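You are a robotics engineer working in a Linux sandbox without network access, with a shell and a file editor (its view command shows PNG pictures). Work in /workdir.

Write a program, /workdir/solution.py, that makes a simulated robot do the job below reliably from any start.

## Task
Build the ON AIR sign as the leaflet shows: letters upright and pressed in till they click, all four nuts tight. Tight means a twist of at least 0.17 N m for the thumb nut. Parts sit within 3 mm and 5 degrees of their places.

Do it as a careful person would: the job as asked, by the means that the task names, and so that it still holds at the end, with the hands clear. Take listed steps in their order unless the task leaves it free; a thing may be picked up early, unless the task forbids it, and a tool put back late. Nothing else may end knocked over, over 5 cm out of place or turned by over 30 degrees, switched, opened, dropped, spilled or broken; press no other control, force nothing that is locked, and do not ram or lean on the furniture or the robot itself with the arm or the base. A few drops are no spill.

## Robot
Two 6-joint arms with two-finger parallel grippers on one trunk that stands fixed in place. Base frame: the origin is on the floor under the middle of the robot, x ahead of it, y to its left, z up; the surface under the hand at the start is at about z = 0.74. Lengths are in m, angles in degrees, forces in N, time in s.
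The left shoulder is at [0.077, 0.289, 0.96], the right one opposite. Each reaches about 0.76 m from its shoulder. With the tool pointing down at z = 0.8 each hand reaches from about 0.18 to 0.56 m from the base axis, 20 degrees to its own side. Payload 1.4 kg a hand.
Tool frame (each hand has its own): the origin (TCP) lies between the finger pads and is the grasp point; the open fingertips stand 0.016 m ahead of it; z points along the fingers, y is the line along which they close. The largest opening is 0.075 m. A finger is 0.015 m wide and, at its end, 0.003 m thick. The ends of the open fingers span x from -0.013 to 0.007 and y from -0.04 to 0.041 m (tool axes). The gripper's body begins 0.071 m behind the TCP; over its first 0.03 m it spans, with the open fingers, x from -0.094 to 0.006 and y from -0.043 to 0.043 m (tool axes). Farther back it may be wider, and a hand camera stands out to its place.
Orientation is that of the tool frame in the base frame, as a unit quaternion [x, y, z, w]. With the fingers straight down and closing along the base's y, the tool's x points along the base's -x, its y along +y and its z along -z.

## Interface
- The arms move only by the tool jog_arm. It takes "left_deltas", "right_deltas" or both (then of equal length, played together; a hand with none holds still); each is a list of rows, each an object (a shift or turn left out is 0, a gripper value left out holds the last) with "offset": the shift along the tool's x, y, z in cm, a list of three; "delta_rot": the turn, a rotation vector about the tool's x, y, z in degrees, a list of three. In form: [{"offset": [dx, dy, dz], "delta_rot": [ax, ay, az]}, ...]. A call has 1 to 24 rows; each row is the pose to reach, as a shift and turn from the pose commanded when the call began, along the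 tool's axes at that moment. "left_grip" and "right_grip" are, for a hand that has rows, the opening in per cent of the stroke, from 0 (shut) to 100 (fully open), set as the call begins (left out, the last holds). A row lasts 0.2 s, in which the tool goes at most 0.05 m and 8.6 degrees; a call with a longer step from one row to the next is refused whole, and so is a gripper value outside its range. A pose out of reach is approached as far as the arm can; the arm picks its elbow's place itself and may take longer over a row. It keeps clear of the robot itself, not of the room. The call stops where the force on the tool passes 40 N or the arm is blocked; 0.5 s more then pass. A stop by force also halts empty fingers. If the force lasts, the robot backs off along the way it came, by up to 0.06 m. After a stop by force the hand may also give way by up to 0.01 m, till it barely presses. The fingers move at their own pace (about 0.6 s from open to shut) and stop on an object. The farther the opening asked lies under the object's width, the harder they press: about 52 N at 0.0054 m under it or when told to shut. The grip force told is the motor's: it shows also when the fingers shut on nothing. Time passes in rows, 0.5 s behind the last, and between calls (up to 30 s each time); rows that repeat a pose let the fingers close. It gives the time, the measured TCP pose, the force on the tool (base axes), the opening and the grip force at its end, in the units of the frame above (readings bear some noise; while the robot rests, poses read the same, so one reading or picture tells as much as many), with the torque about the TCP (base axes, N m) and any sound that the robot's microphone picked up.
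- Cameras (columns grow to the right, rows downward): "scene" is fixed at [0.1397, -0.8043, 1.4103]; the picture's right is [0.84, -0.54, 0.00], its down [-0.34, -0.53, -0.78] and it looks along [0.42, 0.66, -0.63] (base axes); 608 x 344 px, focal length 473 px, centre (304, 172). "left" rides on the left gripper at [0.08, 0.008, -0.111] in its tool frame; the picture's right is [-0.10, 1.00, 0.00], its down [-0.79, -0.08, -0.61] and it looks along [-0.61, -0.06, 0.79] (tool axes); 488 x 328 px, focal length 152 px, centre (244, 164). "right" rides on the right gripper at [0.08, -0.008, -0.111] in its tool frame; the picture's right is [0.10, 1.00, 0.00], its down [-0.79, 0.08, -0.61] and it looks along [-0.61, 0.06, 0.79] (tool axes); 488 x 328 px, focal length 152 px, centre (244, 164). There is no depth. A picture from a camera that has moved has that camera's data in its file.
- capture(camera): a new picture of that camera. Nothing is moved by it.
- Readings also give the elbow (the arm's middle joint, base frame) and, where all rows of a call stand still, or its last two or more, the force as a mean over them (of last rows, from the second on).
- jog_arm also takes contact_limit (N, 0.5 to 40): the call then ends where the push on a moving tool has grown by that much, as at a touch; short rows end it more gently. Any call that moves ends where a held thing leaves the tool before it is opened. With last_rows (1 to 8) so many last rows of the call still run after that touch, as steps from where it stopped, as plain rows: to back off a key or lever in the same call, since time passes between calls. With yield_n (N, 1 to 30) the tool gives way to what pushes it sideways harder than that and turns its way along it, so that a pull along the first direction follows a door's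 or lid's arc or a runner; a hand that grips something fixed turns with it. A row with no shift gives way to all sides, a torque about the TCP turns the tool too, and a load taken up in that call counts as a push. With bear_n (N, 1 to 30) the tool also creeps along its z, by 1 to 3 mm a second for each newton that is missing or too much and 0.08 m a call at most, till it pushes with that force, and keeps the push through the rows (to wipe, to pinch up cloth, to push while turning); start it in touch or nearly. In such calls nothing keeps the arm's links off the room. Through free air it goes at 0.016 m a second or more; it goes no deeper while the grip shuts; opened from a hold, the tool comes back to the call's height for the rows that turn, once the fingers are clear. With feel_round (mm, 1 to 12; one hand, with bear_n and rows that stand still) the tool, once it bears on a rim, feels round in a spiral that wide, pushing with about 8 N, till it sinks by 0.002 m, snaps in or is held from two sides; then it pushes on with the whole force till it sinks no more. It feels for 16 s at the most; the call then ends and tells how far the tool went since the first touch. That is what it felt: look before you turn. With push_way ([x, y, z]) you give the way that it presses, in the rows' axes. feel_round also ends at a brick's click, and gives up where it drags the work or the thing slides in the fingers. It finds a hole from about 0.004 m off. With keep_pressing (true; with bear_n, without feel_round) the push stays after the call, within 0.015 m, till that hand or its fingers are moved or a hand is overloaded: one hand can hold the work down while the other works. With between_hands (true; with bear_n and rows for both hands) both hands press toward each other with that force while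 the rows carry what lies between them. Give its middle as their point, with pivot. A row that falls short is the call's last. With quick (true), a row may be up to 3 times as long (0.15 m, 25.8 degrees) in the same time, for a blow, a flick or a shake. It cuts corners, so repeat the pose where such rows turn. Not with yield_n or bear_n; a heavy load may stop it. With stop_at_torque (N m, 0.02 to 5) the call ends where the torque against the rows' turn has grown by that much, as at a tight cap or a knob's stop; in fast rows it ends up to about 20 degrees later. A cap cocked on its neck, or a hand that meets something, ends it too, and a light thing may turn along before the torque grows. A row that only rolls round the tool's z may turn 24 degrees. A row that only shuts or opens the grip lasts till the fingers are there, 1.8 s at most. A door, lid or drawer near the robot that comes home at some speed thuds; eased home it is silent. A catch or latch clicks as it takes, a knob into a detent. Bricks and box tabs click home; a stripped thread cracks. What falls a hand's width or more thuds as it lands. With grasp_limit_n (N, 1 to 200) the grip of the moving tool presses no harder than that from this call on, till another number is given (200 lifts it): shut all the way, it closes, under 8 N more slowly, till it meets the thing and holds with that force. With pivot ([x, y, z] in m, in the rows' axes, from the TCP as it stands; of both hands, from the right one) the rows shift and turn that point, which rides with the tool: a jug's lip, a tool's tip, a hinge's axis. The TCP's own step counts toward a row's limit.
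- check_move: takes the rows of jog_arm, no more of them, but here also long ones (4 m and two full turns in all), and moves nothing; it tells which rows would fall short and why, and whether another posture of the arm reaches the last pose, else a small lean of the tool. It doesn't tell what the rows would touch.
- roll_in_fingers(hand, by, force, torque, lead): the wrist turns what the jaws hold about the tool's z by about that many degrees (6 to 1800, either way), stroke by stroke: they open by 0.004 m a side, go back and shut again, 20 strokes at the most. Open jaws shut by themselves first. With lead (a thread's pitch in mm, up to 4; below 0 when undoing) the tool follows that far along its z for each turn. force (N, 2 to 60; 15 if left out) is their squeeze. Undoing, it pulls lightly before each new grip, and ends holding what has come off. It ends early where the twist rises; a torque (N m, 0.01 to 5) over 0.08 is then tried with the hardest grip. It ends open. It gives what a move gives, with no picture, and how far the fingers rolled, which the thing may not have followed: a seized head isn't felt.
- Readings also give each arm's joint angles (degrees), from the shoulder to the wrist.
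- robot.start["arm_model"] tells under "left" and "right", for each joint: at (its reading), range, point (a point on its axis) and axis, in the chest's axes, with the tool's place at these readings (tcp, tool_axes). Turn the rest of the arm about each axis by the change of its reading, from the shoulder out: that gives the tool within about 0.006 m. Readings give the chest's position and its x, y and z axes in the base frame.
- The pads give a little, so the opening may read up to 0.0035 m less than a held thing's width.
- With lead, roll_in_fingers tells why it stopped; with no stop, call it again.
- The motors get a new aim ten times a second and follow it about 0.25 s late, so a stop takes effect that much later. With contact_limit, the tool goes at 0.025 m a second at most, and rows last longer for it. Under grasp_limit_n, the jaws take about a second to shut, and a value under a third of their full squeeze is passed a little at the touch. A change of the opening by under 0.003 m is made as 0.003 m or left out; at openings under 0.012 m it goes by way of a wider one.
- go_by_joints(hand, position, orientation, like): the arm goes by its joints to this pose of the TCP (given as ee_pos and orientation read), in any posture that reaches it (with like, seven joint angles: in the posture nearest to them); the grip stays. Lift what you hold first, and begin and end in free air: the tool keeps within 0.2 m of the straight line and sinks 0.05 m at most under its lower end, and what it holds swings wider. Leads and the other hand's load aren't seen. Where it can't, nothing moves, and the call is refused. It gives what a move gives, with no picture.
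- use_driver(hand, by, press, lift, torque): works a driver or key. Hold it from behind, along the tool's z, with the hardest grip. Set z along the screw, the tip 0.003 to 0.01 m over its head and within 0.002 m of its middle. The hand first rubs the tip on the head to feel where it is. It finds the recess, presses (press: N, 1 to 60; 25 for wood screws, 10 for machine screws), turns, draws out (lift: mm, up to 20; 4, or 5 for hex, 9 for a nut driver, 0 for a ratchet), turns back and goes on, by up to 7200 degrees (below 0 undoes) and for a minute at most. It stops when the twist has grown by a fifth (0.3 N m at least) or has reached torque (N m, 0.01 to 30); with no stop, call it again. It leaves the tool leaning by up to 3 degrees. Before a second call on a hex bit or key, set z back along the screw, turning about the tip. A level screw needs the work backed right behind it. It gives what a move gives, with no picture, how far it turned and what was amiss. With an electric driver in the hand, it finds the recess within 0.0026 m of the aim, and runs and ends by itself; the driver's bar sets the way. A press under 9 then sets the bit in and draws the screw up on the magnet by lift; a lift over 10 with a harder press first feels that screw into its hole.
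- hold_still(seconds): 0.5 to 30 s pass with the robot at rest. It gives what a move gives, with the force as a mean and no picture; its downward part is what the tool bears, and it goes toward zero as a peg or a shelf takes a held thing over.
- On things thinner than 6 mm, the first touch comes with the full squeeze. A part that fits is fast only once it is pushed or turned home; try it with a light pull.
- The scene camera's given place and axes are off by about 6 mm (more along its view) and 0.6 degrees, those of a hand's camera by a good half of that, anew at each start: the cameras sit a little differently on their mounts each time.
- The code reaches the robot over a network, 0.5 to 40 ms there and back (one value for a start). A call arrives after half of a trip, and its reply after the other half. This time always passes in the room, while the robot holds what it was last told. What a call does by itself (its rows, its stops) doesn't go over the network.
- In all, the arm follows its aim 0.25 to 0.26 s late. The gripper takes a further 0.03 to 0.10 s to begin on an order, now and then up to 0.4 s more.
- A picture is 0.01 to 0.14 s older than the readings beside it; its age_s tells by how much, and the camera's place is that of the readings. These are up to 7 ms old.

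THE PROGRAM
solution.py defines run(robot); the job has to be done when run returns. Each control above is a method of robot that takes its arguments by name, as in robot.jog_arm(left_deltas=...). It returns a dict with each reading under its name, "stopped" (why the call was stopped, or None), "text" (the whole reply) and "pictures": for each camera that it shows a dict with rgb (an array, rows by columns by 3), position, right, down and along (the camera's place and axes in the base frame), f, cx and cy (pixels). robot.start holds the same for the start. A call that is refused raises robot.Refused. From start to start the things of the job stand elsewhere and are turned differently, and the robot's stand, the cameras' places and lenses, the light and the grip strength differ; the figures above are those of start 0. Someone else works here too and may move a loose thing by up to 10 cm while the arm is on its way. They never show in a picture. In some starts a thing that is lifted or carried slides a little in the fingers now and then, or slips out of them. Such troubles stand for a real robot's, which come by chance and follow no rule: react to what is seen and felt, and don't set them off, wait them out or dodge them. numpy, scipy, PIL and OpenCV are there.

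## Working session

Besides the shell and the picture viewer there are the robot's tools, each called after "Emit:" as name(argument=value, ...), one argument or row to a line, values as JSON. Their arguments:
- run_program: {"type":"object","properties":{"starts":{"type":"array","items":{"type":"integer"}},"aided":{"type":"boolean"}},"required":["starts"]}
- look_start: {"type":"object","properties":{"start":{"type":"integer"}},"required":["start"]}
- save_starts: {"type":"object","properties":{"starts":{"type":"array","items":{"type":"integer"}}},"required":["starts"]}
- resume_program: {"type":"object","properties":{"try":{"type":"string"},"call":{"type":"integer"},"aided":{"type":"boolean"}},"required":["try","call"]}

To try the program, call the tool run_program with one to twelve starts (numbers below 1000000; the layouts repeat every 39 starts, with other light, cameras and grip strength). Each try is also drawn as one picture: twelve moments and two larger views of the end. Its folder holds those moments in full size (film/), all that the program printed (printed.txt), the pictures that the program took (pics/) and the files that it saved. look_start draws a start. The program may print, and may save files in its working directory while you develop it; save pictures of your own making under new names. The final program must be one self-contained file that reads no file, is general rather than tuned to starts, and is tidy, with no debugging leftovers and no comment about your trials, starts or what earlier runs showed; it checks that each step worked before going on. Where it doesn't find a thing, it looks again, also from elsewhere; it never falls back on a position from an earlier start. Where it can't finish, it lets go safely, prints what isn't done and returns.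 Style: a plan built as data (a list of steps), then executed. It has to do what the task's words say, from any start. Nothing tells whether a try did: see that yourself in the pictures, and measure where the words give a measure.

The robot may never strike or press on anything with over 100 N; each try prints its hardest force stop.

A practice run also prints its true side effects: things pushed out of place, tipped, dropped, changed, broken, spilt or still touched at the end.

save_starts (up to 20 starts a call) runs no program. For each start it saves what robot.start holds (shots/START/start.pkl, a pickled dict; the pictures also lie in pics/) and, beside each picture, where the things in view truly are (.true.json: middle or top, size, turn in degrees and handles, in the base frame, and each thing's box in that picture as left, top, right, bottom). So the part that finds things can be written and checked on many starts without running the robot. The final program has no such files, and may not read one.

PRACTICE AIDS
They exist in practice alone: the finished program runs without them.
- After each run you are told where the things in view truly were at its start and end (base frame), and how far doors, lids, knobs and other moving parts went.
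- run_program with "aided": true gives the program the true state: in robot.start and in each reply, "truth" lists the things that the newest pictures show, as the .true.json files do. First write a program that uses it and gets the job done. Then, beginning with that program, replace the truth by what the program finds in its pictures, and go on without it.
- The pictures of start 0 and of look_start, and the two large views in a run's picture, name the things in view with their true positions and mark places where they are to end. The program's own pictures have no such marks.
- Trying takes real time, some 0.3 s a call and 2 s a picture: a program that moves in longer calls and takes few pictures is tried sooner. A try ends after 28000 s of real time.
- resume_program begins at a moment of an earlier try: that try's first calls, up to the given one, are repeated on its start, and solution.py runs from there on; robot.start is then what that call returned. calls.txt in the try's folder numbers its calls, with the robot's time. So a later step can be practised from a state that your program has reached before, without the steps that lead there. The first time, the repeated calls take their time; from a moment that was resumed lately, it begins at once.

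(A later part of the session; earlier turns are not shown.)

```bash
cd /workdir; cat > tab.py <<'E'
import json,pickle,numpy as np
for s in range(40):
    T={}
    for c in ['scene','left','right']:
        for t in json.load(open(f'shots/{s}/pics/000_{c}.true.json'))['things']:
            T[(t['name'],tuple(t['centre']))]=t
    st=pickle.load(open(f'shots/{s}/start.pkl','rb'))
    print('start',s,len(T),'scene',st['pictures']['scene']['position'],st['pictures']['scene']['f'],st['pictures']['left']['f'], st['chest position'])
    by={}
    for (n,c),t in T.items(): by.setdefault(n,[]).append(t)
    for n in ['sign case','clear cover','cover stand']:
        for t in by.get(n,[]): print('   ',n,t['centre'],t['size'],t['yaw'],t['tilt'],end=';')
    print()
    print('    ',' '.join(f"{n.split()[0]}({t['centre'][0]:.2f},{t['centre'][1]:.2f},{t['yaw']:.0f},{t['tilt']})" for n in by if 'tile' in n for t in by[n]))
    print('    ',' '.join(f"{n.split()[1]}({t['centre'][0]:.2f},{t['centre'][1]:.2f},{t['tilt']})" for n in by if n in('thumb nut','spacer sleeve') for t in by[n]), [n for n in by if n not in ['sign case','clear cover','cover stand','thumb nut','spacer sleeve'] and 'tile' not in n])
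E
python3 tab.py
```

```text
start 0 16 scene [ 0.1397 -0.8043  1.4103] 472.6 152.3 [-0.0, 0.0, 0.9602]
    sign case [0.511, -0.101, 0.768] [0.36, 0.108, 0.057] -88.0 0;    clear cover [0.622, -0.069, 0.802] [0.36, 0.108, 0.005] -88.0 90;    cover stand [0.622, -0.069, 0.752] [0.204, 0.056, 0.024] -88.0 0;
     red(0.38,0.01,132,0) orange(0.38,0.29,-61,0) yellow(0.49,0.33,-103,0) green(0.61,0.18,-35,0) blue(0.40,0.14,21,0)
     sleeve(0.36,-0.35,0) sleeve(0.41,-0.35,0) sleeve(0.52,-0.34,0) sleeve(0.35,-0.25,0) nut(0.50,-0.42,0) nut(0.38,-0.15,0) nut(0.74,-0.18,0) nut(0.57,-0.50,0) []
start 1 16 scene [ 0.1568 -0.6525  1.4114] 351.0 152.3 [0.0001, 0.0, 0.9599]
    sign case [0.38, 0.078, 0.768] [0.36, 0.108, 0.057] 91.0 0;    clear cover [0.495, 0.132, 0.802] [0.36, 0.108, 0.005] -86.0 90;    cover stand [0.495, 0.132, 0.752] [0.204, 0.056, 0.024] -86.0 0;
     red(0.36,0.37,157,0) orange(0.47,0.52,161,0) yellow(0.27,0.44,-160,0) green(0.60,0.24,173,0) blue(0.58,0.34,37,0)
     sleeve(0.54,-0.01,0) sleeve(0.39,-0.14,0) sleeve(0.69,-0.14,0) sleeve(0.24,-0.20,0) nut(0.55,-0.05,0) nut(0.30,-0.33,0) nut(0.50,-0.16,0) nut(0.39,-0.20,0) []
start 2 16 scene [ 0.0601 -0.8719  1.3991] 460.5 152.3 [-0.0, 0.0002, 0.96]
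    sign case [0.357, -0.099, 0.768] [0.36, 0.108, 0.057] -91.0 0;    clear cover [0.462, -0.104, 0.802] [0.36, 0.108, 0.005] -88.0 90;    cover stand [0.462, -0.104, 0.752] [0.204, 0.056, 0.024] -88.0 0;
     red(0.44,0.14,80,0) orange(0.27,0.26,10,0) yellow(0.46,0.25,-43,0) green(0.34,0.35,-18,0) blue(0.24,0.16,-20,0)
     sleeve(0.25,0.04,0) sleeve(0.26,-0.20,0) sleeve(0.19,-0.10,0) sleeve(0.38,-0.42,0) nut(0.36,-0.37,0) nut(0.44,-0.44,0) nut(0.53,0.00,0) nut(0.30,-0.39,0) []
start 3 16 scene [ 0.2471 -0.6648  1.5   ] 455.4 152.3 [0.0, 0.0001, 0.9601]
    sign case [0.423, -0.025, 0.768] [0.36, 0.108, 0.057] -91.0 0;    clear cover [0.525, 0.0, 0.802] [0.36, 0.108, 0.005] -90.0 90;    cover stand [0.525, 0.0, 0.752] [0.204, 0.056, 0.024] -90.0 0;
     red(0.35,0.22,-48,0) orange(0.58,0.28,84,0) yellow(0.37,0.37,-163,0) green(0.31,0.05,-165,0) blue(0.30,0.14,29,0)
     sleeve(0.23,-0.29,0) sleeve(0.26,0.00,0) sleeve(0.29,-0.18,0) sleeve(0.47,-0.38,0) nut(0.59,0.06,0) nut(0.32,-0.02,0) nut(0.38,-0.36,0) nut(0.51,-0.27,0) []
start 4 16 scene [ 0.0273 -0.262   2.1593] 472.6 152.3 [0.0, 0.0001, 0.96]
    sign case [0.37, 0.048, 0.768] [0.36, 0.108, 0.057] -90.0 0;    clear cover [0.481, 0.023, 0.802] [0.36, 0.108, 0.005] -88.0 90;    cover stand [0.481, 0.023, 0.752] [0.204, 0.056, 0.024] -88.0 0;
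     red(0.28,0.44,63,0) orange(0.23,0.13,-59,0) yellow(0.58,0.13,50,0) green(0.40,0.44,-87,0) blue(0.27,0.28,135,0)
     sleeve(0.57,-0.16,0) sleeve(0.24,-0.08,0) sleeve(0.55,-0.11,0) sleeve(0.49,-0.33,0) nut(0.47,-0.21,0) nut(0.61,-0.12,0) nut(0.30,-0.24,0) nut(0.39,-0.25,0) []
start 5 16 scene [ 0.2069 -0.3546  1.7925] 464.2 152.3 [-0.0002, 0.0, 0.96]
    sign case [0.355, -0.085, 0.768] [0.36, 0.108, 0.057] -87.0 0;    clear cover [0.473, -0.083, 0.802] [0.36, 0.108, 0.005] -89.0 90;    cover stand [0.473, -0.083, 0.752] [0.204, 0.056, 0.024] -89.0 0;
     red(0.21,-0.03,-60,0) orange(0.54,0.08,179,0) yellow(0.56,-0.11,3,0) green(0.31,0.27,175,0) blue(0.22,0.14,-139,0)
     sleeve(0.18,-0.36,0) sleeve(0.24,-0.34,0) sleeve(0.19,-0.13,0) sleeve(0.56,-0.25,0) nut(0.35,-0.35,0) nut(0.37,-0.45,0) nut(0.30,-0.35,0) nut(0.48,-0.38,0) []
start 6 16 scene [ 0.1382 -0.9596  1.7194] 472.6 152.3 [-0.0, 0.0001, 0.9601]
    sign case [0.453, -0.069, 0.768] [0.36, 0.108, 0.057] 90.0 0;    clear cover [0.651, 0.046, 0.802] [0.36, 0.108, 0.005] -87.0 90;    cover stand [0.651, 0.046, 0.752] [0.204, 0.056, 0.024] -87.0 0;
     red(0.67,0.31,-179,0) orange(0.45,0.43,-59,0) yellow(0.35,0.19,156,0) green(0.47,0.27,146,0) blue(0.36,0.30,66,0)
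     sleeve(0.55,-0.46,0) sleeve(0.40,-0.37,0) sleeve(0.70,-0.19,0) sleeve(0.58,-0.37,0) nut(0.54,-0.32,0) nut(0.45,-0.30,0) nut(0.59,-0.22,0) nut(0.70,-0.13,0) []
start 7 16 scene [-0.2111  0.4537  1.9721] 472.6 152.3 [0.0001, 0.0002, 0.96]
    sign case [0.44, 0.043, 0.768] [0.36, 0.108, 0.057] -90.0 0;    clear cover [0.571, 0.011, 0.802] [0.36, 0.108, 0.005] -86.0 90;    cover stand [0.571, 0.011, 0.752] [0.204, 0.056, 0.024] -86.0 0;
     red(0.38,0.37,121,0) orange(0.31,0.27,-38,0) yellow(0.70,0.24,-28,0) green(0.33,0.12,-117,0) blue(0.52,0.28,150,0)
     sleeve(0.49,-0.29,0) sleeve(0.33,-0.01,0) sleeve(0.28,-0.01,0) sleeve(0.48,-0.21,0) nut(0.58,-0.38,0) nut(0.28,-0.09,0) nut(0.29,-0.26,0) nut(0.37,-0.17,0) []
start 8 16 scene [ 0.033  -1.0009  1.6313] 472.6 152.3 [0.0001, -0.0002, 0.96]
    sign case [0.401, -0.079, 0.768] [0.36, 0.108, 0.057] -90.0 0;    clear cover [0.514, 0.013, 0.802] [0.36, 0.108, 0.005] -86.0 90;    cover stand [0.514, 0.013, 0.752] [0.204, 0.056, 0.024] -86.0 0;
     red(0.56,0.29,123,0) orange(0.34,0.27,-107,0) yellow(0.29,0.01,87,0) green(0.59,0.04,5,0) blue(0.42,0.18,25,0)
     sleeve(0.51,-0.42,0) sleeve(0.41,-0.30,0) sleeve(0.58,-0.26,0) sleeve(0.23,-0.04,0) nut(0.20,-0.11,0) nut(0.33,-0.43,0) nut(0.26,-0.26,0) nut(0.28,-0.06,0) []
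start 9 16 scene [-0.0718 -0.8515  1.437 ] 472.6 152.3 [-0.0, -0.0001, 0.9599]
    sign case [0.426, -0.118, 0.768] [0.36, 0.108, 0.057] -90.0 0;    clear cover [0.581, -0.168, 0.802] [0.36, 0.108, 0.005] -91.0 90;    cover stand [0.581, -0.168, 0.752] [0.204, 0.056, 0.024] -91.0 0;
     red(0.59,0.17,-142,0) orange(0.36,0.12,126,0) yellow(0.31,-0.02,65,0) green(0.34,0.27,-148,0) blue(0.50,0.14,103,0)
     sleeve(0.50,-0.47,0) sleeve(0.31,-0.23,0) sleeve(0.44,-0.39,0) sleeve(0.33,-0.35,0) nut(0.37,-0.48,0) nut(0.64,-0.36,0) nut(0.29,-0.40,0) nut(0.46,-0.59,0) []
start 10 16 scene [ 0.2743 -0.747   1.4537] 472.6 152.3 [-0.0, 0.0001, 0.96]
    sign case [0.461, 0.003, 0.768] [0.36, 0.108, 0.057] -90.0 0;    clear cover [0.565, 0.013, 0.802] [0.36, 0.108, 0.005] -87.0 90;    cover stand [0.565, 0.013, 0.752] [0.204, 0.056, 0.024] -87.0 0;
     red(0.31,0.22,64,0) orange(0.30,0.36,-18,0) yellow(0.79,0.12,101,0) green(0.32,-0.00,140,0) blue(0.38,0.45,40,0)
     sleeve(0.27,-0.22,0) sleeve(0.31,-0.10,0) sleeve(0.42,-0.37,0) sleeve(0.33,-0.21,0) nut(0.63,-0.11,0) nut(0.32,-0.27,0) nut(0.51,-0.42,0) nut(0.45,-0.27,0) []
start 11 16 scene [ 0.1767 -0.024   1.8729] 426.8 152.3 [0.0003, 0.0001, 0.9599]
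    sign case [0.358, -0.096, 0.768] [0.36, 0.108, 0.057] -107.0 0;    clear cover [0.516, -0.047, 0.802] [0.36, 0.108, 0.005] -94.0 90;    cover stand [0.516, -0.047, 0.752] [0.204, 0.056, 0.024] -94.0 0;
     red(0.36,0.39,4,0) orange(0.34,0.30,171,0) yellow(0.39,0.18,52,0) green(0.62,0.23,121,0) blue(0.48,0.22,-131,0)
     sleeve(0.59,-0.21,0) sleeve(0.50,-0.35,0) sleeve(0.30,-0.32,0) sleeve(0.52,-0.26,0) nut(0.35,-0.37,0) nut(0.34,-0.44,0) nut(0.59,-0.36,0) nut(0.51,-0.31,0) []
start 12 16 scene [ 0.1298 -0.8326  1.439 ] 370.3 152.3 [0.0001, -0.0001, 0.9599]
    sign case [0.371, -0.068, 0.768] [0.36, 0.108, 0.057] 88.0 0;    clear cover [0.515, -0.098, 0.802] [0.36, 0.108, 0.005] -97.0 90;    cover stand [0.515, -0.098, 0.752] [0.204, 0.056, 0.024] -97.0 0;
     red(0.35,0.32,-82,0) orange(0.49,0.29,-71,0) yellow(0.58,0.14,-179,0) green(0.27,0.18,-136,0) blue(0.40,0.18,-131,0)
     sleeve(0.46,-0.33,0) sleeve(0.31,-0.30,0) sleeve(0.24,-0.23,0) sleeve(0.44,-0.40,0) nut(0.30,-0.41,0) nut(0.23,-0.18,0) nut(0.24,-0.28,0) nut(0.36,-0.46,0) []
start 13 16 scene [ 0.0682 -0.9853  1.7635] 472.6 152.3 [0.0001, 0.0001, 0.9602]
    sign case [0.521, -0.105, 0.768] [0.36, 0.108, 0.057] -90.0 0;    clear cover [0.634, -0.113, 0.802] [0.36, 0.108, 0.005] -91.0 90;    cover stand [0.634, -0.113, 0.752] [0.204, 0.056, 0.024] -91.0 0;
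     red(0.34,0.12,7,0) orange(0.72,0.04,107,0) yellow(0.41,-0.04,-7,0) green(0.43,0.21,60,0) blue(0.53,0.21,-34,0)
     sleeve(0.52,-0.53,0) sleeve(0.36,-0.53,0) sleeve(0.37,-0.16,0) sleeve(0.42,-0.24,0) nut(0.40,-0.34,0) nut(0.55,-0.41,0) nut(0.72,-0.06,0) nut(0.41,-0.40,0) []
start 14 15 scene [ 0.2685 -0.3169  1.8322] 400.4 152.3 [-0.0, 0.0001, 0.9602]
    sign case [0.475, -0.104, 0.768] [0.36, 0.108, 0.057] -91.0 0;    clear cover [0.603, -0.027, 0.802] [0.36, 0.108, 0.005] -80.0 90;
     red(0.48,0.14,46,0) orange(0.45,0.32,114,0) yellow(0.34,0.10,110,0) green(0.31,0.25,-68,0) blue(0.31,-0.04,-138,0)
     sleeve(0.54,-0.37,0) sleeve(0.28,-0.22,0) sleeve(0.66,-0.24,0) sleeve(0.50,-0.37,0) nut(0.31,-0.41,0) nut(0.68,-0.43,0) nut(0.61,-0.48,0) nut(0.37,-0.25,0) []
start 15 16 scene [ 0.1497 -0.7255  1.5315] 472.6 152.3 [0.0001, 0.0002, 0.9602]
    sign case [0.42, -0.046, 0.768] [0.36, 0.108, 0.057] -92.0 0;    clear cover [0.546, 0.01, 0.802] [0.36, 0.108, 0.005] -102.0 90;    cover stand [0.546, 0.01, 0.752] [0.204, 0.056, 0.024] -102.0 0;
     red(0.39,0.35,69,0) orange(0.66,0.22,161,0) yellow(0.27,0.30,77,0) green(0.52,0.24,-118,0) blue(0.29,0.17,-124,0)
     sleeve(0.39,-0.38,0) sleeve(0.46,-0.36,0) sleeve(0.57,-0.23,0) sleeve(0.53,-0.28,0) nut(0.49,-0.45,0) nut(0.23,-0.01,0) nut(0.43,-0.31,0) nut(0.26,-0.09,0) []
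start 16 16 scene [-0.1558 -0.5346  1.5097] 472.6 152.3 [-0.0001, -0.0001, 0.9601]
    sign case [0.417, 0.02, 0.768] [0.36, 0.108, 0.057] -89.0 0;    clear cover [0.547, -0.012, 0.802] [0.36, 0.108, 0.005] -77.0 90;    cover stand [0.547, -0.012, 0.752] [0.204, 0.056, 0.024] -77.0 0;
     red(0.28,0.25,-8,0) orange(0.47,0.26,-85,0) yellow(0.27,0.45,24,0) green(0.43,0.36,172,0) blue(0.64,0.21,168,0)
     sleeve(0.31,-0.07,0) sleeve(0.42,-0.21,0) sleeve(0.28,0.07,0) sleeve(0.48,-0.28,0) nut(0.27,-0.02,0) nut(0.40,-0.28,0) nut(0.29,-0.15,0) nut(0.28,-0.24,0) []
start 17 16 scene [ 0.0913 -0.5041  1.6838] 345.8 152.3 [0.0, -0.0, 0.9598]
    sign case [0.495, 0.093, 0.768] [0.36, 0.108, 0.057] -90.0 0;    clear cover [0.601, 0.101, 0.802] [0.36, 0.108, 0.005] -87.0 90;    cover stand [0.601, 0.101, 0.752] [0.204, 0.056, 0.024] -87.0 0;
     red(0.36,0.51,147,0) orange(0.57,0.39,77,0) yellow(0.45,0.36,89,0) green(0.72,0.29,127,0) blue(0.36,0.09,75,0)
     sleeve(0.39,-0.18,0) sleeve(0.65,-0.14,0) sleeve(0.49,-0.36,0) sleeve(0.57,-0.18,0) nut(0.35,-0.16,0) nut(0.36,-0.09,0) nut(0.71,0.12,0) nut(0.50,-0.16,0) []
start 18 16 scene [ 0.0913 -0.7712  1.525 ] 408.2 152.3 [0.0, -0.0, 0.96]
    sign case [0.403, -0.046, 0.768] [0.36, 0.108, 0.057] -85.0 0;    clear cover [0.551, -0.085, 0.802] [0.36, 0.108, 0.005] -86.0 90;    cover stand [0.551, -0.085, 0.752] [0.204, 0.056, 0.024] -86.0 0;
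     red(0.28,0.19,18,0) orange(0.27,-0.01,45,0) yellow(0.55,0.18,-79,0) green(0.29,0.29,162,0) blue(0.52,0.29,55,0)
     sleeve(0.47,-0.41,0) sleeve(0.26,-0.13,0) sleeve(0.25,-0.20,0) sleeve(0.38,-0.51,0) nut(0.62,-0.12,0) nut(0.36,-0.36,0) nut(0.21,-0.10,0) nut(0.56,-0.38,0) []
start 19 16 scene [0.3004 0.9504 1.1176] 472.6 152.3 [0.0001, -0.0001, 0.9599]
    sign case [0.461, 0.057, 0.768] [0.36, 0.108, 0.057] -92.0 0;    clear cover [0.594, 0.004, 0.802] [0.36, 0.108, 0.005] -97.0 90;    cover stand [0.594, 0.004, 0.752] [0.204, 0.056, 0.024] -97.0 0;
     red(0.44,0.44,-36,0) orange(0.53,0.29,6,0) yellow(0.32,0.32,156,0) green(0.54,0.47,-163,0) blue(0.31,0.19,-96,0)
     sleeve(0.32,0.11,0) sleeve(0.33,-0.15,0) sleeve(0.39,-0.17,0) sleeve(0.27,0.09,0) nut(0.48,-0.21,0) nut(0.67,-0.12,0) nut(0.49,-0.29,0) nut(0.50,-0.16,0) []
start 20 16 scene [ 0.1789 -0.2615  1.8128] 472.6 152.3 [0.0001, 0.0001, 0.9599]
    sign case [0.497, -0.075, 0.768] [0.36, 0.108, 0.057] -83.0 0;    clear cover [0.657, -0.044, 0.802] [0.36, 0.108, 0.005] -94.0 90;    cover stand [0.657, -0.044, 0.752] [0.204, 0.056, 0.024] -94.0 0;
     red(0.35,0.31,-169,0) orange(0.35,-0.03,148,0) yellow(0.61,0.33,147,0) green(0.44,0.22,84,0) blue(0.35,0.13,30,0)
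     sleeve(0.53,-0.38,0) sleeve(0.70,-0.27,0) sleeve(0.37,-0.36,0) sleeve(0.35,-0.22,0) nut(0.43,-0.35,0) nut(0.44,-0.46,0) nut(0.39,-0.31,0) nut(0.53,-0.43,0) []
start 21 16 scene [ 0.0619 -0.9385  1.5638] 472.6 152.3 [0.0, -0.0, 0.96]
    sign case [0.525, 0.054, 0.768] [0.36, 0.108, 0.057] -90.0 0;    clear cover [0.653, 0.049, 0.802] [0.36, 0.108, 0.005] -75.0 90;    cover stand [0.653, 0.049, 0.752] [0.204, 0.056, 0.024] -75.0 0;
     red(0.42,0.44,-31,0) orange(0.64,0.36,158,0) yellow(0.41,0.09,-62,0) green(0.52,0.34,53,0) blue(0.39,0.24,142,0)
     sleeve(0.52,-0.17,0) sleeve(0.35,-0.17,0) sleeve(0.67,-0.24,0) sleeve(0.38,-0.02,0) nut(0.52,-0.22,0) nut(0.43,-0.29,0) nut(0.42,-0.10,0) nut(0.52,-0.29,0) []
start 22 16 scene [ 0.0713 -0.6571  1.9605] 472.6 152.3 [0.0001, -0.0001, 0.96]
    sign case [0.397, 0.036, 0.768] [0.36, 0.108, 0.057] -86.0 0;    clear cover [0.518, -0.011, 0.802] [0.36, 0.108, 0.005] -90.0 90;    cover stand [0.518, -0.011, 0.752] [0.204, 0.056, 0.024] -90.0 0;
     red(0.62,0.29,-157,0) orange(0.67,0.09,162,0) yellow(0.49,0.43,98,0) green(0.33,0.42,-160,0) blue(0.26,0.10,-22,0)
     sleeve(0.60,-0.30,0) sleeve(0.25,-0.26,0) sleeve(0.30,-0.09,0) sleeve(0.28,-0.15,0) nut(0.32,-0.24,0) nut(0.46,-0.25,0) nut(0.57,-0.23,0) nut(0.59,-0.12,0) []
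start 23 16 scene [ 0.2327 -0.6651  1.5885] 329.4 152.3 [0.0002, 0.0, 0.9599]
    sign case [0.444, -0.047, 0.768] [0.36, 0.108, 0.057] 89.0 0;    clear cover [0.604, -0.04, 0.802] [0.36, 0.108, 0.005] -85.0 90;    cover stand [0.604, -0.04, 0.752] [0.204, 0.056, 0.024] -85.0 0;
     red(0.28,0.02,79,0) orange(0.49,0.19,-72,0) yellow(0.54,0.26,73,0) green(0.65,0.20,131,0) blue(0.32,0.14,-7,0)
     sleeve(0.61,-0.38,0) sleeve(0.34,-0.04,0) sleeve(0.33,-0.20,0) sleeve(0.54,-0.35,0) nut(0.58,-0.32,0) nut(0.43,-0.30,0) nut(0.32,-0.37,0) nut(0.35,-0.47,0) []
start 24 16 scene [ 0.1407 -0.0793  1.849 ] 457.4 152.3 [0.0, -0.0002, 0.96]
    sign case [0.318, 0.069, 0.768] [0.36, 0.108, 0.057] 73.0 0;    clear cover [0.478, 0.006, 0.802] [0.36, 0.108, 0.005] -90.0 90;    cover stand [0.478, 0.006, 0.752] [0.204, 0.056, 0.024] -90.0 0;
     red(0.32,0.34,53,0) orange(0.56,0.18,122,0) yellow(0.60,0.28,160,0) green(0.40,0.33,15,0) blue(0.20,0.31,-115,0)
     sleeve(0.44,-0.27,0) sleeve(0.27,-0.43,0) sleeve(0.37,-0.16,0) sleeve(0.29,-0.25,0) nut(0.42,-0.45,0) nut(0.54,-0.15,0) nut(0.53,-0.26,0) nut(0.53,-0.20,0) []
start 25 16 scene [ 0.2884 -0.1393  1.871 ] 453.1 152.3 [0.0, -0.0002, 0.96]
    sign case [0.456, -0.107, 0.768] [0.36, 0.108, 0.057] 92.0 0;    clear cover [0.6, -0.074, 0.802] [0.36, 0.108, 0.005] -88.0 90;    cover stand [0.6, -0.074, 0.752] [0.204, 0.056, 0.024] -88.0 0;
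     red(0.54,0.29,133,0) orange(0.49,0.21,2,0) yellow(0.71,-0.03,-30,0) green(0.34,0.02,-48,0) blue(0.38,0.14,-111,0)
     sleeve(0.36,-0.14,0) sleeve(0.61,-0.44,0) sleeve(0.36,-0.45,0) sleeve(0.70,-0.29,0) nut(0.56,-0.46,0) nut(0.40,-0.40,0) nut(0.67,0.10,0) nut(0.57,-0.40,0) []
start 26 15 scene [ 0.014  -0.9871  1.6881] 472.6 152.3 [0.0001, -0.0, 0.96]
    sign case [0.505, -0.1, 0.768] [0.36, 0.108, 0.057] -90.0 0;    clear cover [0.639, -0.072, 0.802] [0.36, 0.108, 0.005] -71.0 90;
     red(0.42,0.28,130,0) orange(0.38,0.02,108,0) yellow(0.62,0.30,10,0) green(0.41,0.20,-71,0) blue(0.57,0.16,-177,0)
     sleeve(0.44,-0.40,0) sleeve(0.45,-0.48,0) sleeve(0.48,-0.42,0) sleeve(0.67,-0.39,0) nut(0.40,-0.14,0) nut(0.62,-0.41,0) nut(0.64,-0.29,0) nut(0.39,-0.28,0) []
start 27 16 scene [-0.388  -0.6723  1.8528] 472.6 152.3 [-0.0001, 0.0, 0.9602]
    sign case [0.367, -0.071, 0.768] [0.36, 0.108, 0.057] -90.0 0;    clear cover [0.499, -0.012, 0.802] [0.36, 0.108, 0.005] -88.0 90;    cover stand [0.499, -0.012, 0.752] [0.204, 0.056, 0.024] -88.0 0;
     red(0.38,0.41,106,0) orange(0.58,0.12,-12,0) yellow(0.40,0.28,89,0) green(0.24,0.18,-24,0) blue(0.31,0.32,-2,0)
     sleeve(0.52,-0.23,0) sleeve(0.30,-0.29,0) sleeve(0.40,-0.43,0) sleeve(0.27,-0.34,0) nut(0.25,-0.24,0) nut(0.34,-0.37,0) nut(0.50,-0.49,0) nut(0.40,-0.35,0) []
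start 28 16 scene [ 0.0676 -1.2858  1.5712] 472.6 152.3 [0.0, -0.0001, 0.9602]
    sign case [0.397, -0.146, 0.768] [0.36, 0.108, 0.057] -94.0 0;    clear cover [0.531, -0.041, 0.802] [0.36, 0.108, 0.005] -89.0 90;    cover stand [0.531, -0.041, 0.752] [0.204, 0.056, 0.024] -89.0 0;
     red(0.25,0.22,-89,0) orange(0.25,-0.11,-7,0) yellow(0.28,0.03,-99,0) green(0.43,0.12,-56,0) blue(0.26,0.11,27,0)
     sleeve(0.57,-0.19,0) sleeve(0.57,-0.52,0) sleeve(0.30,-0.20,0) sleeve(0.45,-0.40,0) nut(0.59,-0.27,0) nut(0.50,-0.31,0) nut(0.30,-0.40,0) nut(0.24,-0.40,0) []
start 29 16 scene [ 0.1235 -0.6691  1.5007] 443.0 152.3 [0.0001, -0.0002, 0.9599]
    sign case [0.405, 0.0, 0.768] [0.36, 0.108, 0.057] -90.0 0;    clear cover [0.535, 0.083, 0.802] [0.36, 0.108, 0.005] -91.0 90;    cover stand [0.535, 0.083, 0.752] [0.204, 0.056, 0.024] -91.0 0;
     red(0.30,0.15,35,0) orange(0.62,0.11,-133,0) yellow(0.25,0.35,-103,0) green(0.25,0.05,-76,0) blue(0.63,0.31,19,0)
     sleeve(0.27,-0.08,0) sleeve(0.38,-0.23,0) sleeve(0.26,-0.13,0) sleeve(0.32,-0.22,0) nut(0.33,-0.29,0) nut(0.57,-0.23,0) nut(0.46,-0.39,0) nut(0.26,-0.19,0) []
start 30 16 scene [ 0.2274 -0.9633  1.6438] 472.6 152.3 [-0.0001, 0.0001, 0.9598]
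    sign case [0.468, 0.024, 0.768] [0.36, 0.108, 0.057] -87.0 0;    clear cover [0.575, 0.007, 0.802] [0.36, 0.108, 0.005] -90.0 90;    cover stand [0.575, 0.007, 0.752] [0.204, 0.056, 0.024] -90.0 0;
     red(0.37,0.26,-100,0) orange(0.33,-0.04,-64,0) yellow(0.66,0.04,142,0) green(0.41,0.44,-91,0) blue(0.73,0.24,-124,0)
     sleeve(0.48,-0.20,0) sleeve(0.54,-0.20,0) sleeve(0.54,-0.29,0) sleeve(0.35,-0.29,0) nut(0.30,-0.13,0) nut(0.30,-0.21,0) nut(0.59,-0.26,0) nut(0.62,-0.12,0) []
start 31 16 scene [ 0.0235 -0.7289  1.5108] 451.4 152.3 [-0.0001, -0.0, 0.9601]
    sign case [0.35, -0.062, 0.768] [0.36, 0.108, 0.057] -87.0 0;    clear cover [0.497, -0.041, 0.802] [0.36, 0.108, 0.005] -107.0 90;    cover stand [0.497, -0.041, 0.752] [0.204, 0.056, 0.024] -107.0 0;
     red(0.32,0.34,-175,0) orange(0.25,0.22,159,0) yellow(0.55,0.21,140,0) green(0.45,0.24,176,0) blue(0.47,0.39,-79,0)
     sleeve(0.21,-0.03,0) sleeve(0.23,-0.10,0) sleeve(0.51,-0.28,0) sleeve(0.20,-0.21,0) nut(0.32,-0.46,0) nut(0.30,-0.36,0) nut(0.61,-0.42,0) nut(0.18,-0.39,0) []
start 32 16 scene [ 0.0239 -0.6801  1.5376] 377.9 152.3 [-0.0001, 0.0001, 0.9599]
    sign case [0.35, -0.12, 0.768] [0.36, 0.108, 0.057] -93.0 0;    clear cover [0.486, -0.203, 0.802] [0.36, 0.108, 0.005] -89.0 90;    cover stand [0.486, -0.203, 0.752] [0.204, 0.056, 0.024] -89.0 0;
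     red(0.47,0.11,-2,0) orange(0.57,-0.07,-159,0) yellow(0.29,0.18,157,0) green(0.38,0.27,-161,0) blue(0.23,0.00,174,0)
     sleeve(0.26,-0.17,0) sleeve(0.40,-0.37,0) sleeve(0.57,-0.27,0) sleeve(0.19,-0.38,0) nut(0.19,-0.24,0) nut(0.24,-0.09,0) nut(0.36,-0.41,0) nut(0.31,-0.39,0) []
start 33 15 scene [-0.0171 -0.7893  1.9073] 462.8 152.3 [0.0001, -0.0002, 0.96]
    sign case [0.483, 0.013, 0.768] [0.36, 0.108, 0.057] -98.0 0;    clear cover [0.629, 0.035, 0.802] [0.36, 0.108, 0.005] -88.0 90;
     red(0.48,0.49,-87,0) orange(0.63,0.34,121,0) yellow(0.37,0.32,98,0) green(0.61,0.42,101,0) blue(0.54,0.26,103,0)
     sleeve(0.64,-0.26,0) sleeve(0.65,-0.20,0) sleeve(0.33,-0.13,0) sleeve(0.56,-0.23,0) nut(0.33,-0.31,0) nut(0.53,-0.46,0) nut(0.51,-0.24,0) nut(0.41,-0.41,0) []
start 34 16 scene [ 0.288  -0.7901  1.5281] 358.1 152.3 [0.0, 0.0, 0.96]
    sign case [0.384, 0.079, 0.768] [0.36, 0.108, 0.057] 81.0 0;    clear cover [0.515, 0.045, 0.802] [0.36, 0.108, 0.005] -88.0 90;    cover stand [0.515, 0.045, 0.752] [0.204, 0.056, 0.024] -88.0 0;
     red(0.63,0.24,-119,0) orange(0.54,0.38,-83,0) yellow(0.60,0.07,-144,0) green(0.26,0.43,69,0) blue(0.32,0.32,80,0)
     sleeve(0.30,-0.19,0) sleeve(0.38,-0.36,0) sleeve(0.23,-0.40,0) sleeve(0.49,-0.25,0) nut(0.47,-0.29,0) nut(0.57,-0.18,0) nut(0.63,-0.27,0) nut(0.31,-0.14,0) []
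start 35 15 scene [0.1358 0.4531 1.7018] 405.9 152.3 [0.0, -0.0001, 0.9601]
    sign case [0.352, -0.083, 0.768] [0.36, 0.108, 0.057] -91.0 0;    clear cover [0.641, -0.096, 0.802] [0.36, 0.108, 0.005] -101.0 90;
     red(0.54,0.34,-99,0) orange(0.52,0.01,109,0) yellow(0.49,0.12,-105,0) green(0.47,0.24,-28,0) blue(0.57,0.14,146,0)
     sleeve(0.47,-0.10,0) sleeve(0.45,-0.37,0) sleeve(0.56,-0.16,0) sleeve(0.48,-0.27,0) nut(0.52,-0.10,0) nut(0.62,-0.32,0) nut(0.47,-0.21,0) nut(0.35,-0.39,0) []
start 36 16 scene [ 0.1403 -0.8715  1.4141] 393.1 152.3 [-0.0, 0.0, 0.9598]
    sign case [0.355, -0.203, 0.768] [0.36, 0.108, 0.057] -98.0 0;    clear cover [0.497, -0.109, 0.802] [0.36, 0.108, 0.005] -94.0 90;    cover stand [0.497, -0.109, 0.752] [0.204, 0.056, 0.024] -94.0 0;
     red(0.46,0.29,-46,0) orange(0.27,0.21,42,0) yellow(0.57,0.11,33,0) green(0.36,0.13,142,0) blue(0.49,0.14,129,0)
     sleeve(0.50,-0.33,0) sleeve(0.47,-0.45,0) sleeve(0.27,-0.42,0) sleeve(0.52,-0.49,0) nut(0.55,-0.34,0) nut(0.39,-0.51,0) nut(0.52,-0.43,0) nut(0.34,-0.42,0) []
start 37 16 scene [ 0.0558 -0.8412  1.3893] 432.6 152.3 [-0.0001, 0.0, 0.96]
    sign case [0.47, -0.072, 0.768] [0.36, 0.108, 0.057] -88.0 0;    clear cover [0.599, -0.126, 0.802] [0.36, 0.108, 0.005] -89.0 90;    cover stand [0.599, -0.126, 0.752] [0.204, 0.056, 0.024] -89.0 0;
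     red(0.31,0.12,165,0) orange(0.38,0.32,74,0) yellow(0.53,0.15,102,0) green(0.37,-0.10,-87,0) blue(0.34,0.04,-118,0)
     sleeve(0.28,-0.03,0) sleeve(0.60,-0.36,0) sleeve(0.34,-0.44,0) sleeve(0.56,-0.29,0) nut(0.34,-0.21,0) nut(0.64,-0.41,0) nut(0.50,-0.40,0) nut(0.48,-0.53,0) []
start 38 16 scene [ 0.1585 -1.1699  1.5322] 472.6 152.3 [0.0001, 0.0, 0.9602]
    sign case [0.455, -0.1, 0.768] [0.36, 0.108, 0.057] -90.0 0;    clear cover [0.609, -0.097, 0.802] [0.36, 0.108, 0.005] -97.0 90;    cover stand [0.609, -0.097, 0.752] [0.204, 0.056, 0.024] -97.0 0;
     red(0.42,0.17,-131,0) orange(0.66,0.21,-151,0) yellow(0.33,0.18,-117,0) green(0.50,0.26,-8,0) blue(0.31,-0.15,-163,0)
     sleeve(0.29,-0.05,0) sleeve(0.28,-0.33,0) sleeve(0.50,-0.42,0) sleeve(0.45,-0.53,0) nut(0.40,-0.39,0) nut(0.34,-0.24,0) nut(0.34,-0.33,0) nut(0.50,-0.47,0) []
start 39 16 scene [ 0.1928 -0.6644  1.5952] 402.7 152.3 [-0.0001, -0.0001, 0.9598]
    sign case [0.511, -0.101, 0.768] [0.36, 0.108, 0.057] -88.0 0;    clear cover [0.622, -0.069, 0.802] [0.36, 0.108, 0.005] -88.0 90;    cover stand [0.622, -0.069, 0.752] [0.204, 0.056, 0.024] -88.0 0;
     red(0.38,0.01,132,0) orange(0.38,0.29,-61,0) yellow(0.49,0.33,-103,0) green(0.61,0.18,-35,0) blue(0.40,0.14,21,0)
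     sleeve(0.36,-0.35,0) sleeve(0.41,-0.35,0) sleeve(0.52,-0.34,0) sleeve(0.35,-0.25,0) nut(0.50,-0.42,0) nut(0.38,-0.15,0) nut(0.74,-0.18,0) nut(0.57,-0.50,0) []
```

```bash
cd /workdir; python3 -c "
from PIL import Image, ImageDraw
for k in range(4):
    W=Image.new('RGB',(608*3,344*4))
    for i in range(12):
        s=k*10+i
        if s>39: break
        im=Image.open(f'shots/{s}/pics/000_scene.png').convert('RGB'); ImageDraw.Draw(im).text((5,5),str(s),fill='yellow')
        W.paste(im,((i%3)*608,(i//3)*344))
    W.save(f'v/m{k}.png')
"
```

```text
(no output)
```

View /workdir/v/m0.png

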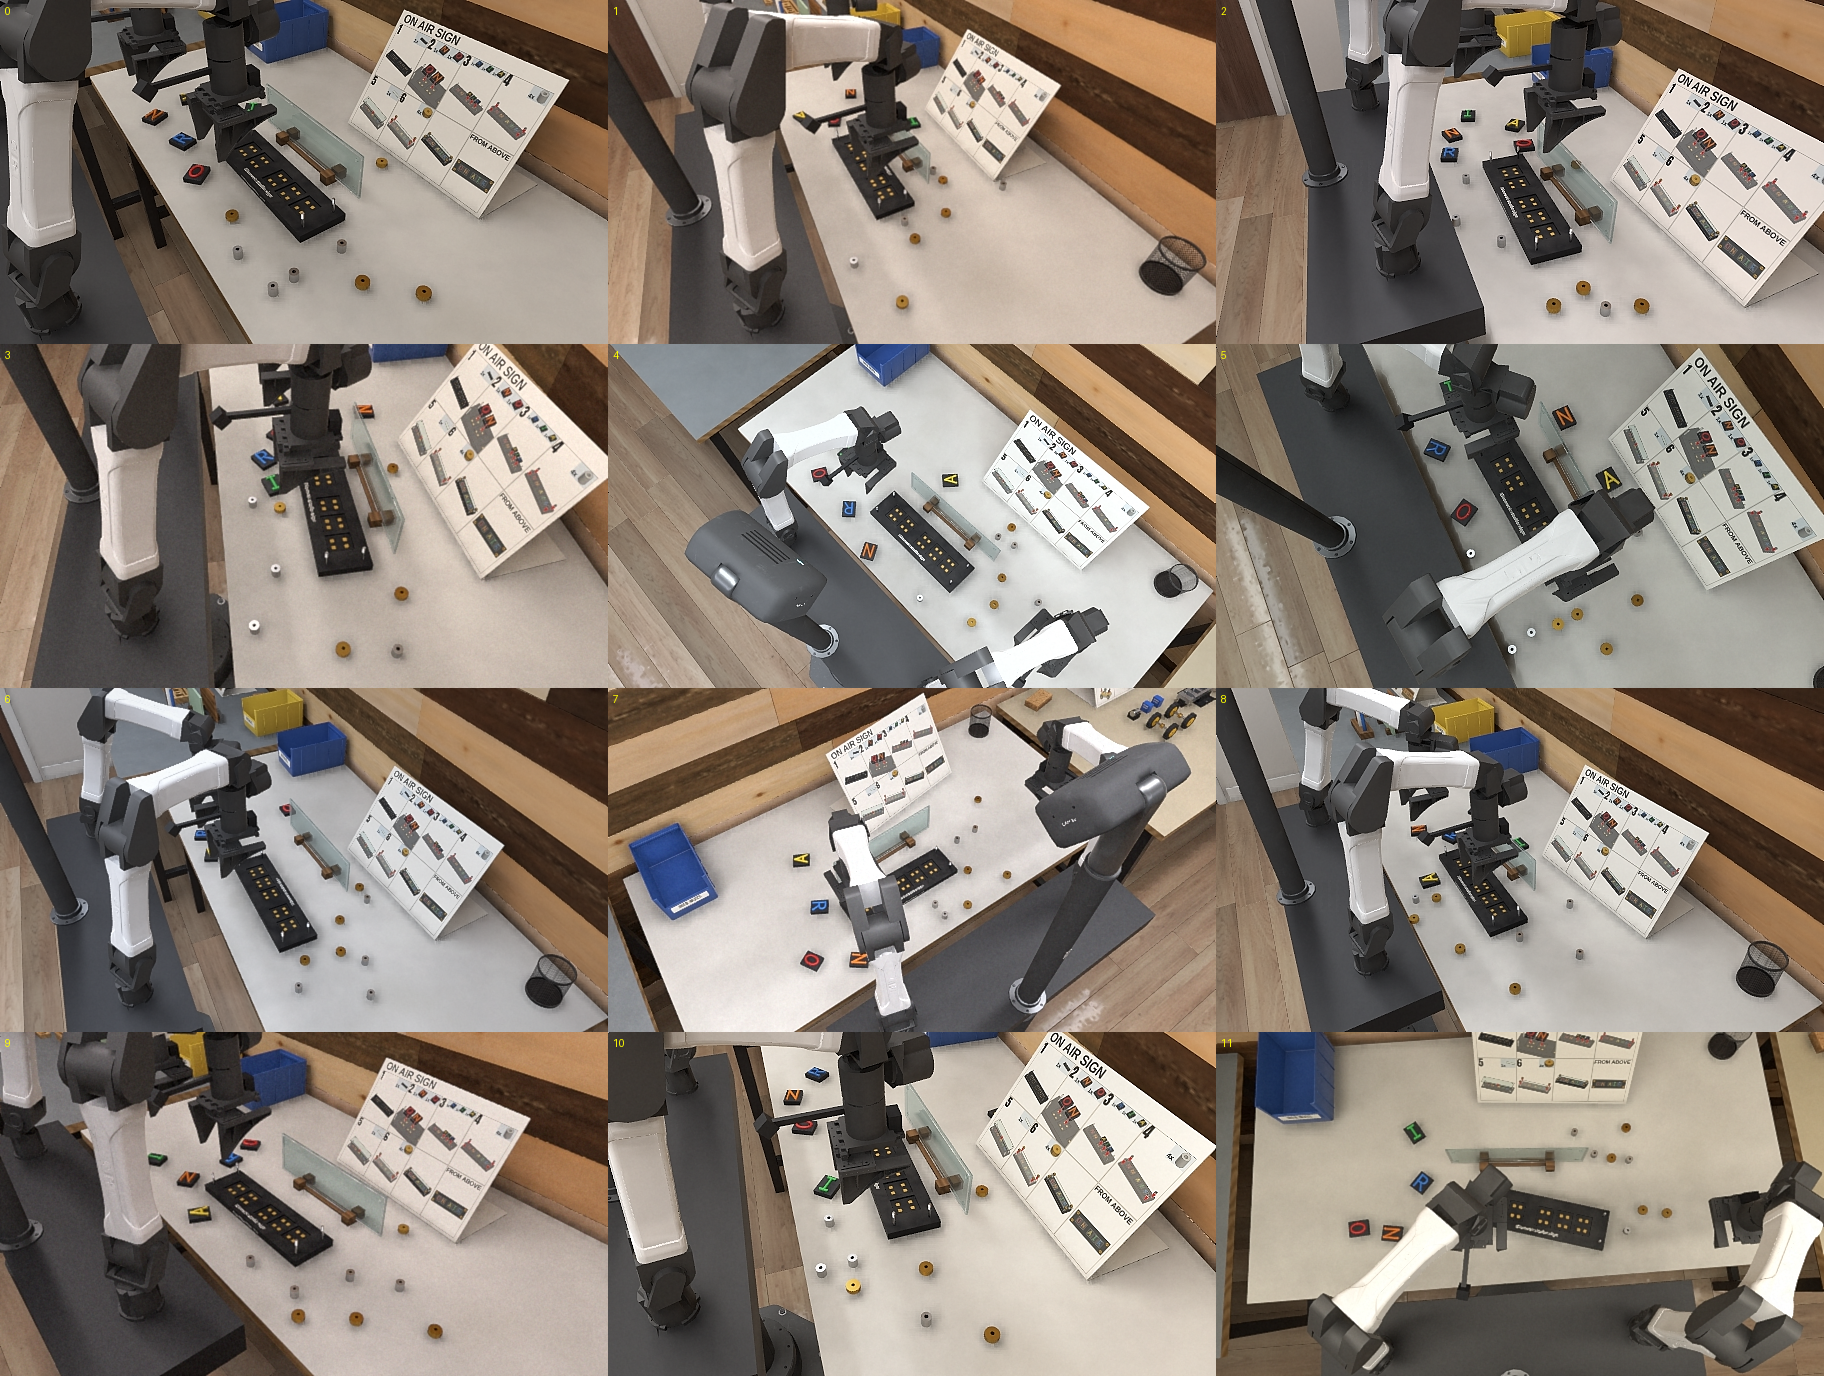

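View /workdir/v/m1.png

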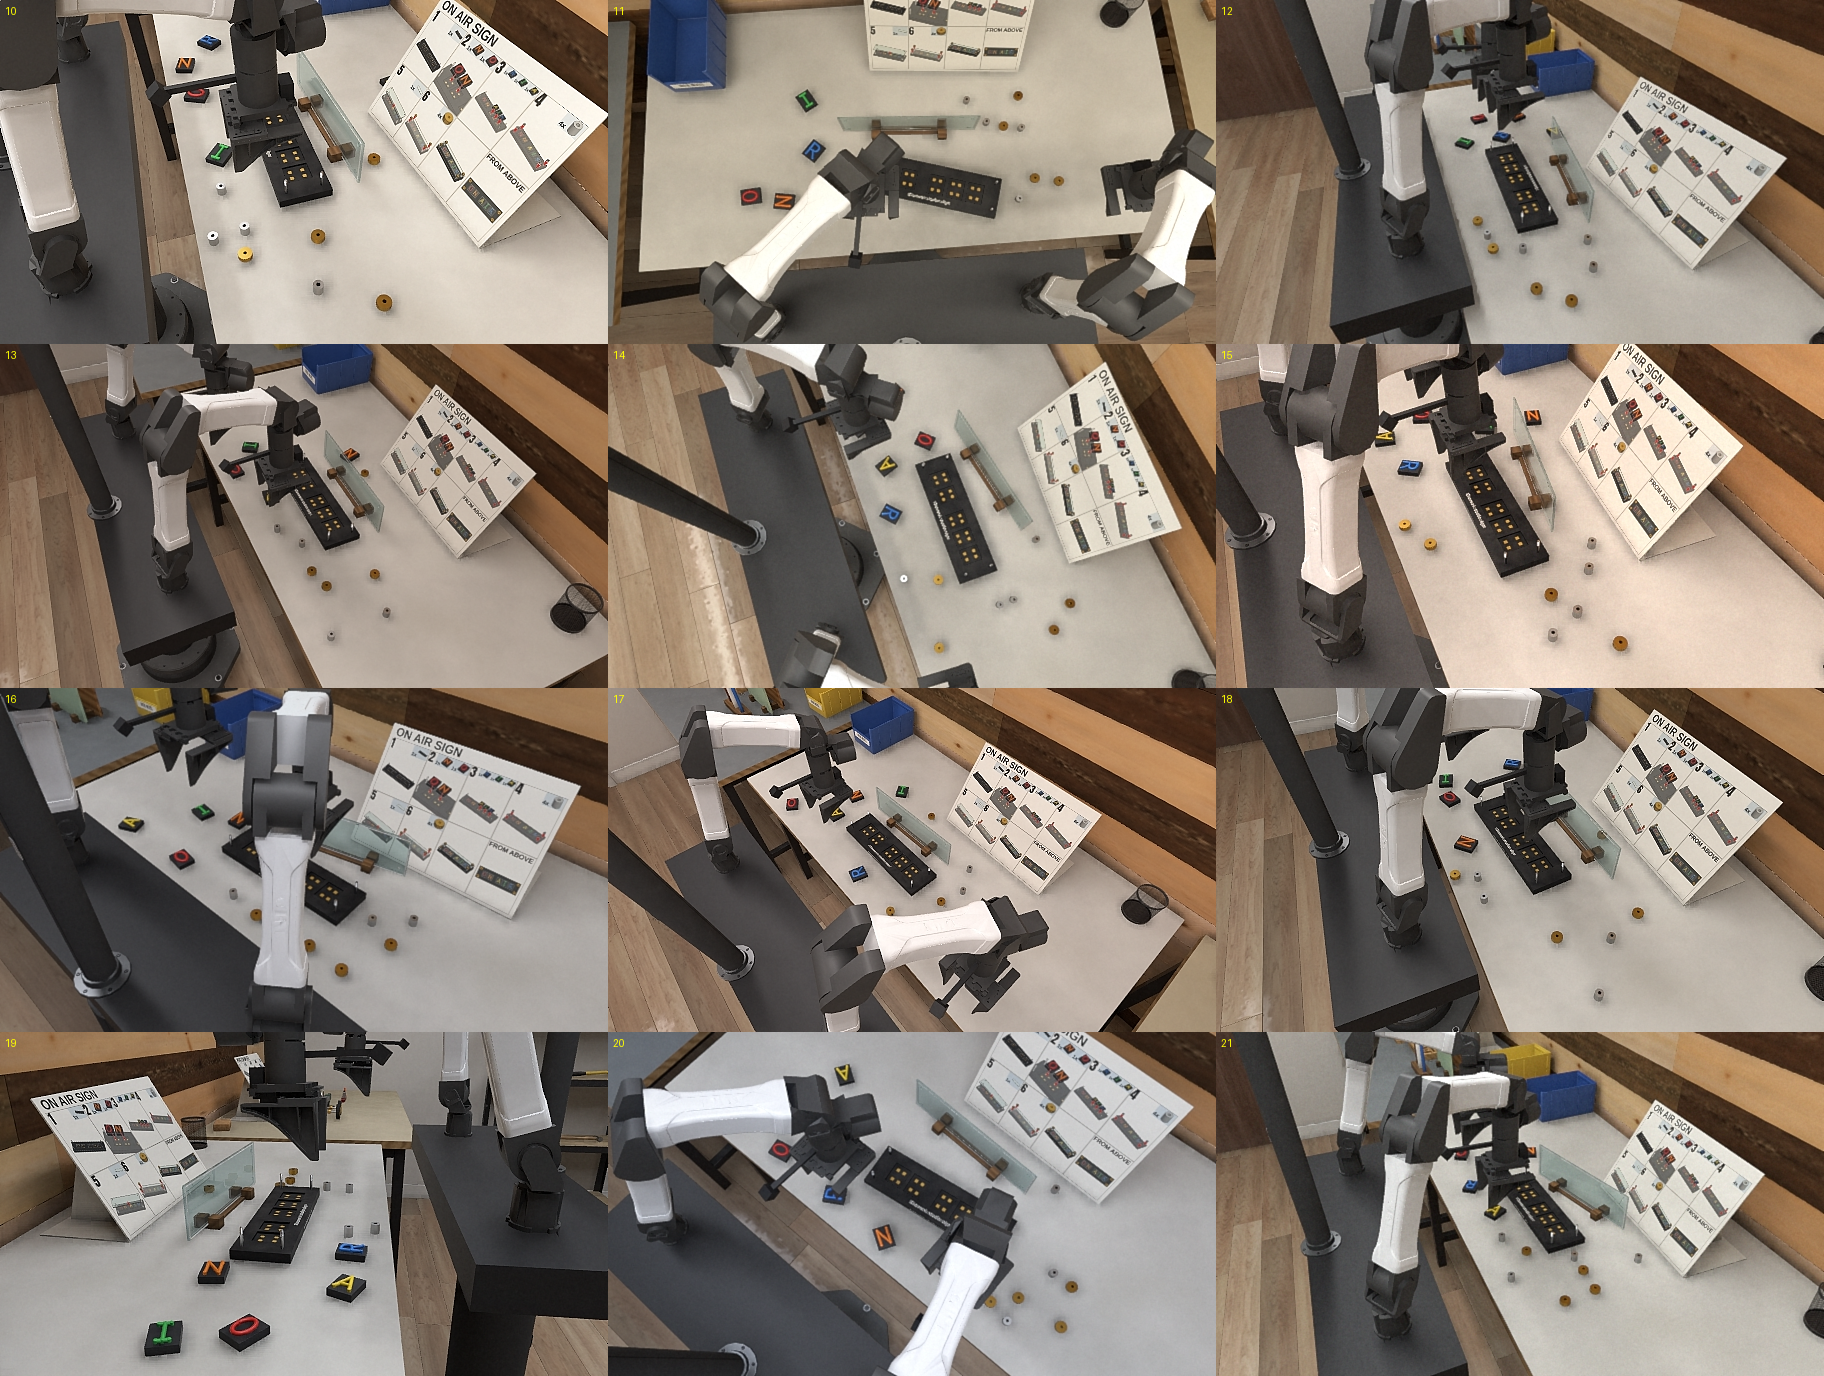

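```bash
cd /workdir; cat > solution.py <<'E'
import numpy as np, pickle, os, sys
from scipy.spatial.transform import Rotation as Ro
LOG=[]
def run(robot):
    print(os.getcwd(), os.listdir('.'), sys.version, os.path.exists('/workdir/tab.py'))
    print([a for a in dir(robot) if not a.startswith('_')])
    st=robot.start
    print(st.keys()); print(st['truth'])
    cmd={h:(np.array(st[h+'_ee_pos']),Ro.from_quat(st[h+'_orientation']).as_matrix()) for h in('left','right')}
    def move(h,p,yaw,grip=None,hold=2,show=False):
        R=Ro.from_euler('z',yaw,degrees=True).as_matrix()@np.diag([-1.,1,-1])
        p0,R0=cmd[h]; d=R0.T@(np.array(p)-p0); r=Ro.from_matrix(R0.T@R).as_rotvec(degrees=True)
        n=int(max(1,np.ceil(np.linalg.norm(d)/0.04),np.ceil(np.linalg.norm(r)/8)))
        rows=[{'offset':list(d*100*min(i+1,n)/n),'delta_rot':list(r*min(i+1,n)/n)} for i in range(n+hold)]
        kw={h+'_deltas':rows}
        if grip is not None: kw[h+'_grip']=grip
        o=robot.jog_arm(**kw); cmd[h]=(np.array(p),R); LOG.append(('move',h,p,yaw,o))
        if show: print(o.keys(), o['pictures'].keys() if 'pictures' in o else None); print(o['text'])
        print(h,p,yaw,'err mm',np.round((np.array(o[h+'_ee_pos'])-p)*1000,1),np.round(Ro.from_matrix(Ro.from_quat(o[h+'_orientation']).as_matrix()@R.T).as_rotvec(degrees=True),1),o[h+'_wrist_force'],o[h+'_joint angles'],o['stopped'],o['time_s'])
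        return o
    def cap(c,show=False):
        o=robot.capture(camera=c); LOG.append(('cap',c,o))
        if show: print(o.keys()); print(o['text'])
    move('right',[0.3,-0.45,0.96],0,show=True)
    move('left',[0.45,-0.05,0.96],0); cap('left',True)
    move('left',[0.48,-0.05,0.86],0); cap('left')
    move('left',[0.50,-0.02,0.82],0); cap('left')
    move('left',[0.50,-0.02,0.82],0,grip=0); cap('left')
    move('left',[0.50,-0.02,0.92],0); 
    move('left',[0.50,-0.02,0.92],-90,grip=100); cap('left')
    move('left',[0.50,-0.02,0.82],-90); cap('left'); cap('scene')
    move('left',[0.50,-0.02,0.92],-90);
    move('left',[0.377,0.009,0.90],0); cap('left')
    move('left',[0.377,0.009,0.80],0); cap('left')
    move('left',[0.397,0.144,0.80],0); cap('left')
    move('left',[0.397,0.144,0.96],0); cap('left')
    move('right',[0.364,-0.353,0.80],0); cap('right')
    move('right',[0.5,-0.423,0.80],0); cap('right')
    move('right',[0.5,-0.423,0.92],0); cap('right')
    move('right',[0.55,-0.2,0.92],0); cap('right')
    move('right',[0.48,-0.26,0.83],0); cap('right');cap('scene')
    pickle.dump(LOG,open('log.pkl','wb'))
E
```

```text
(no output)
```

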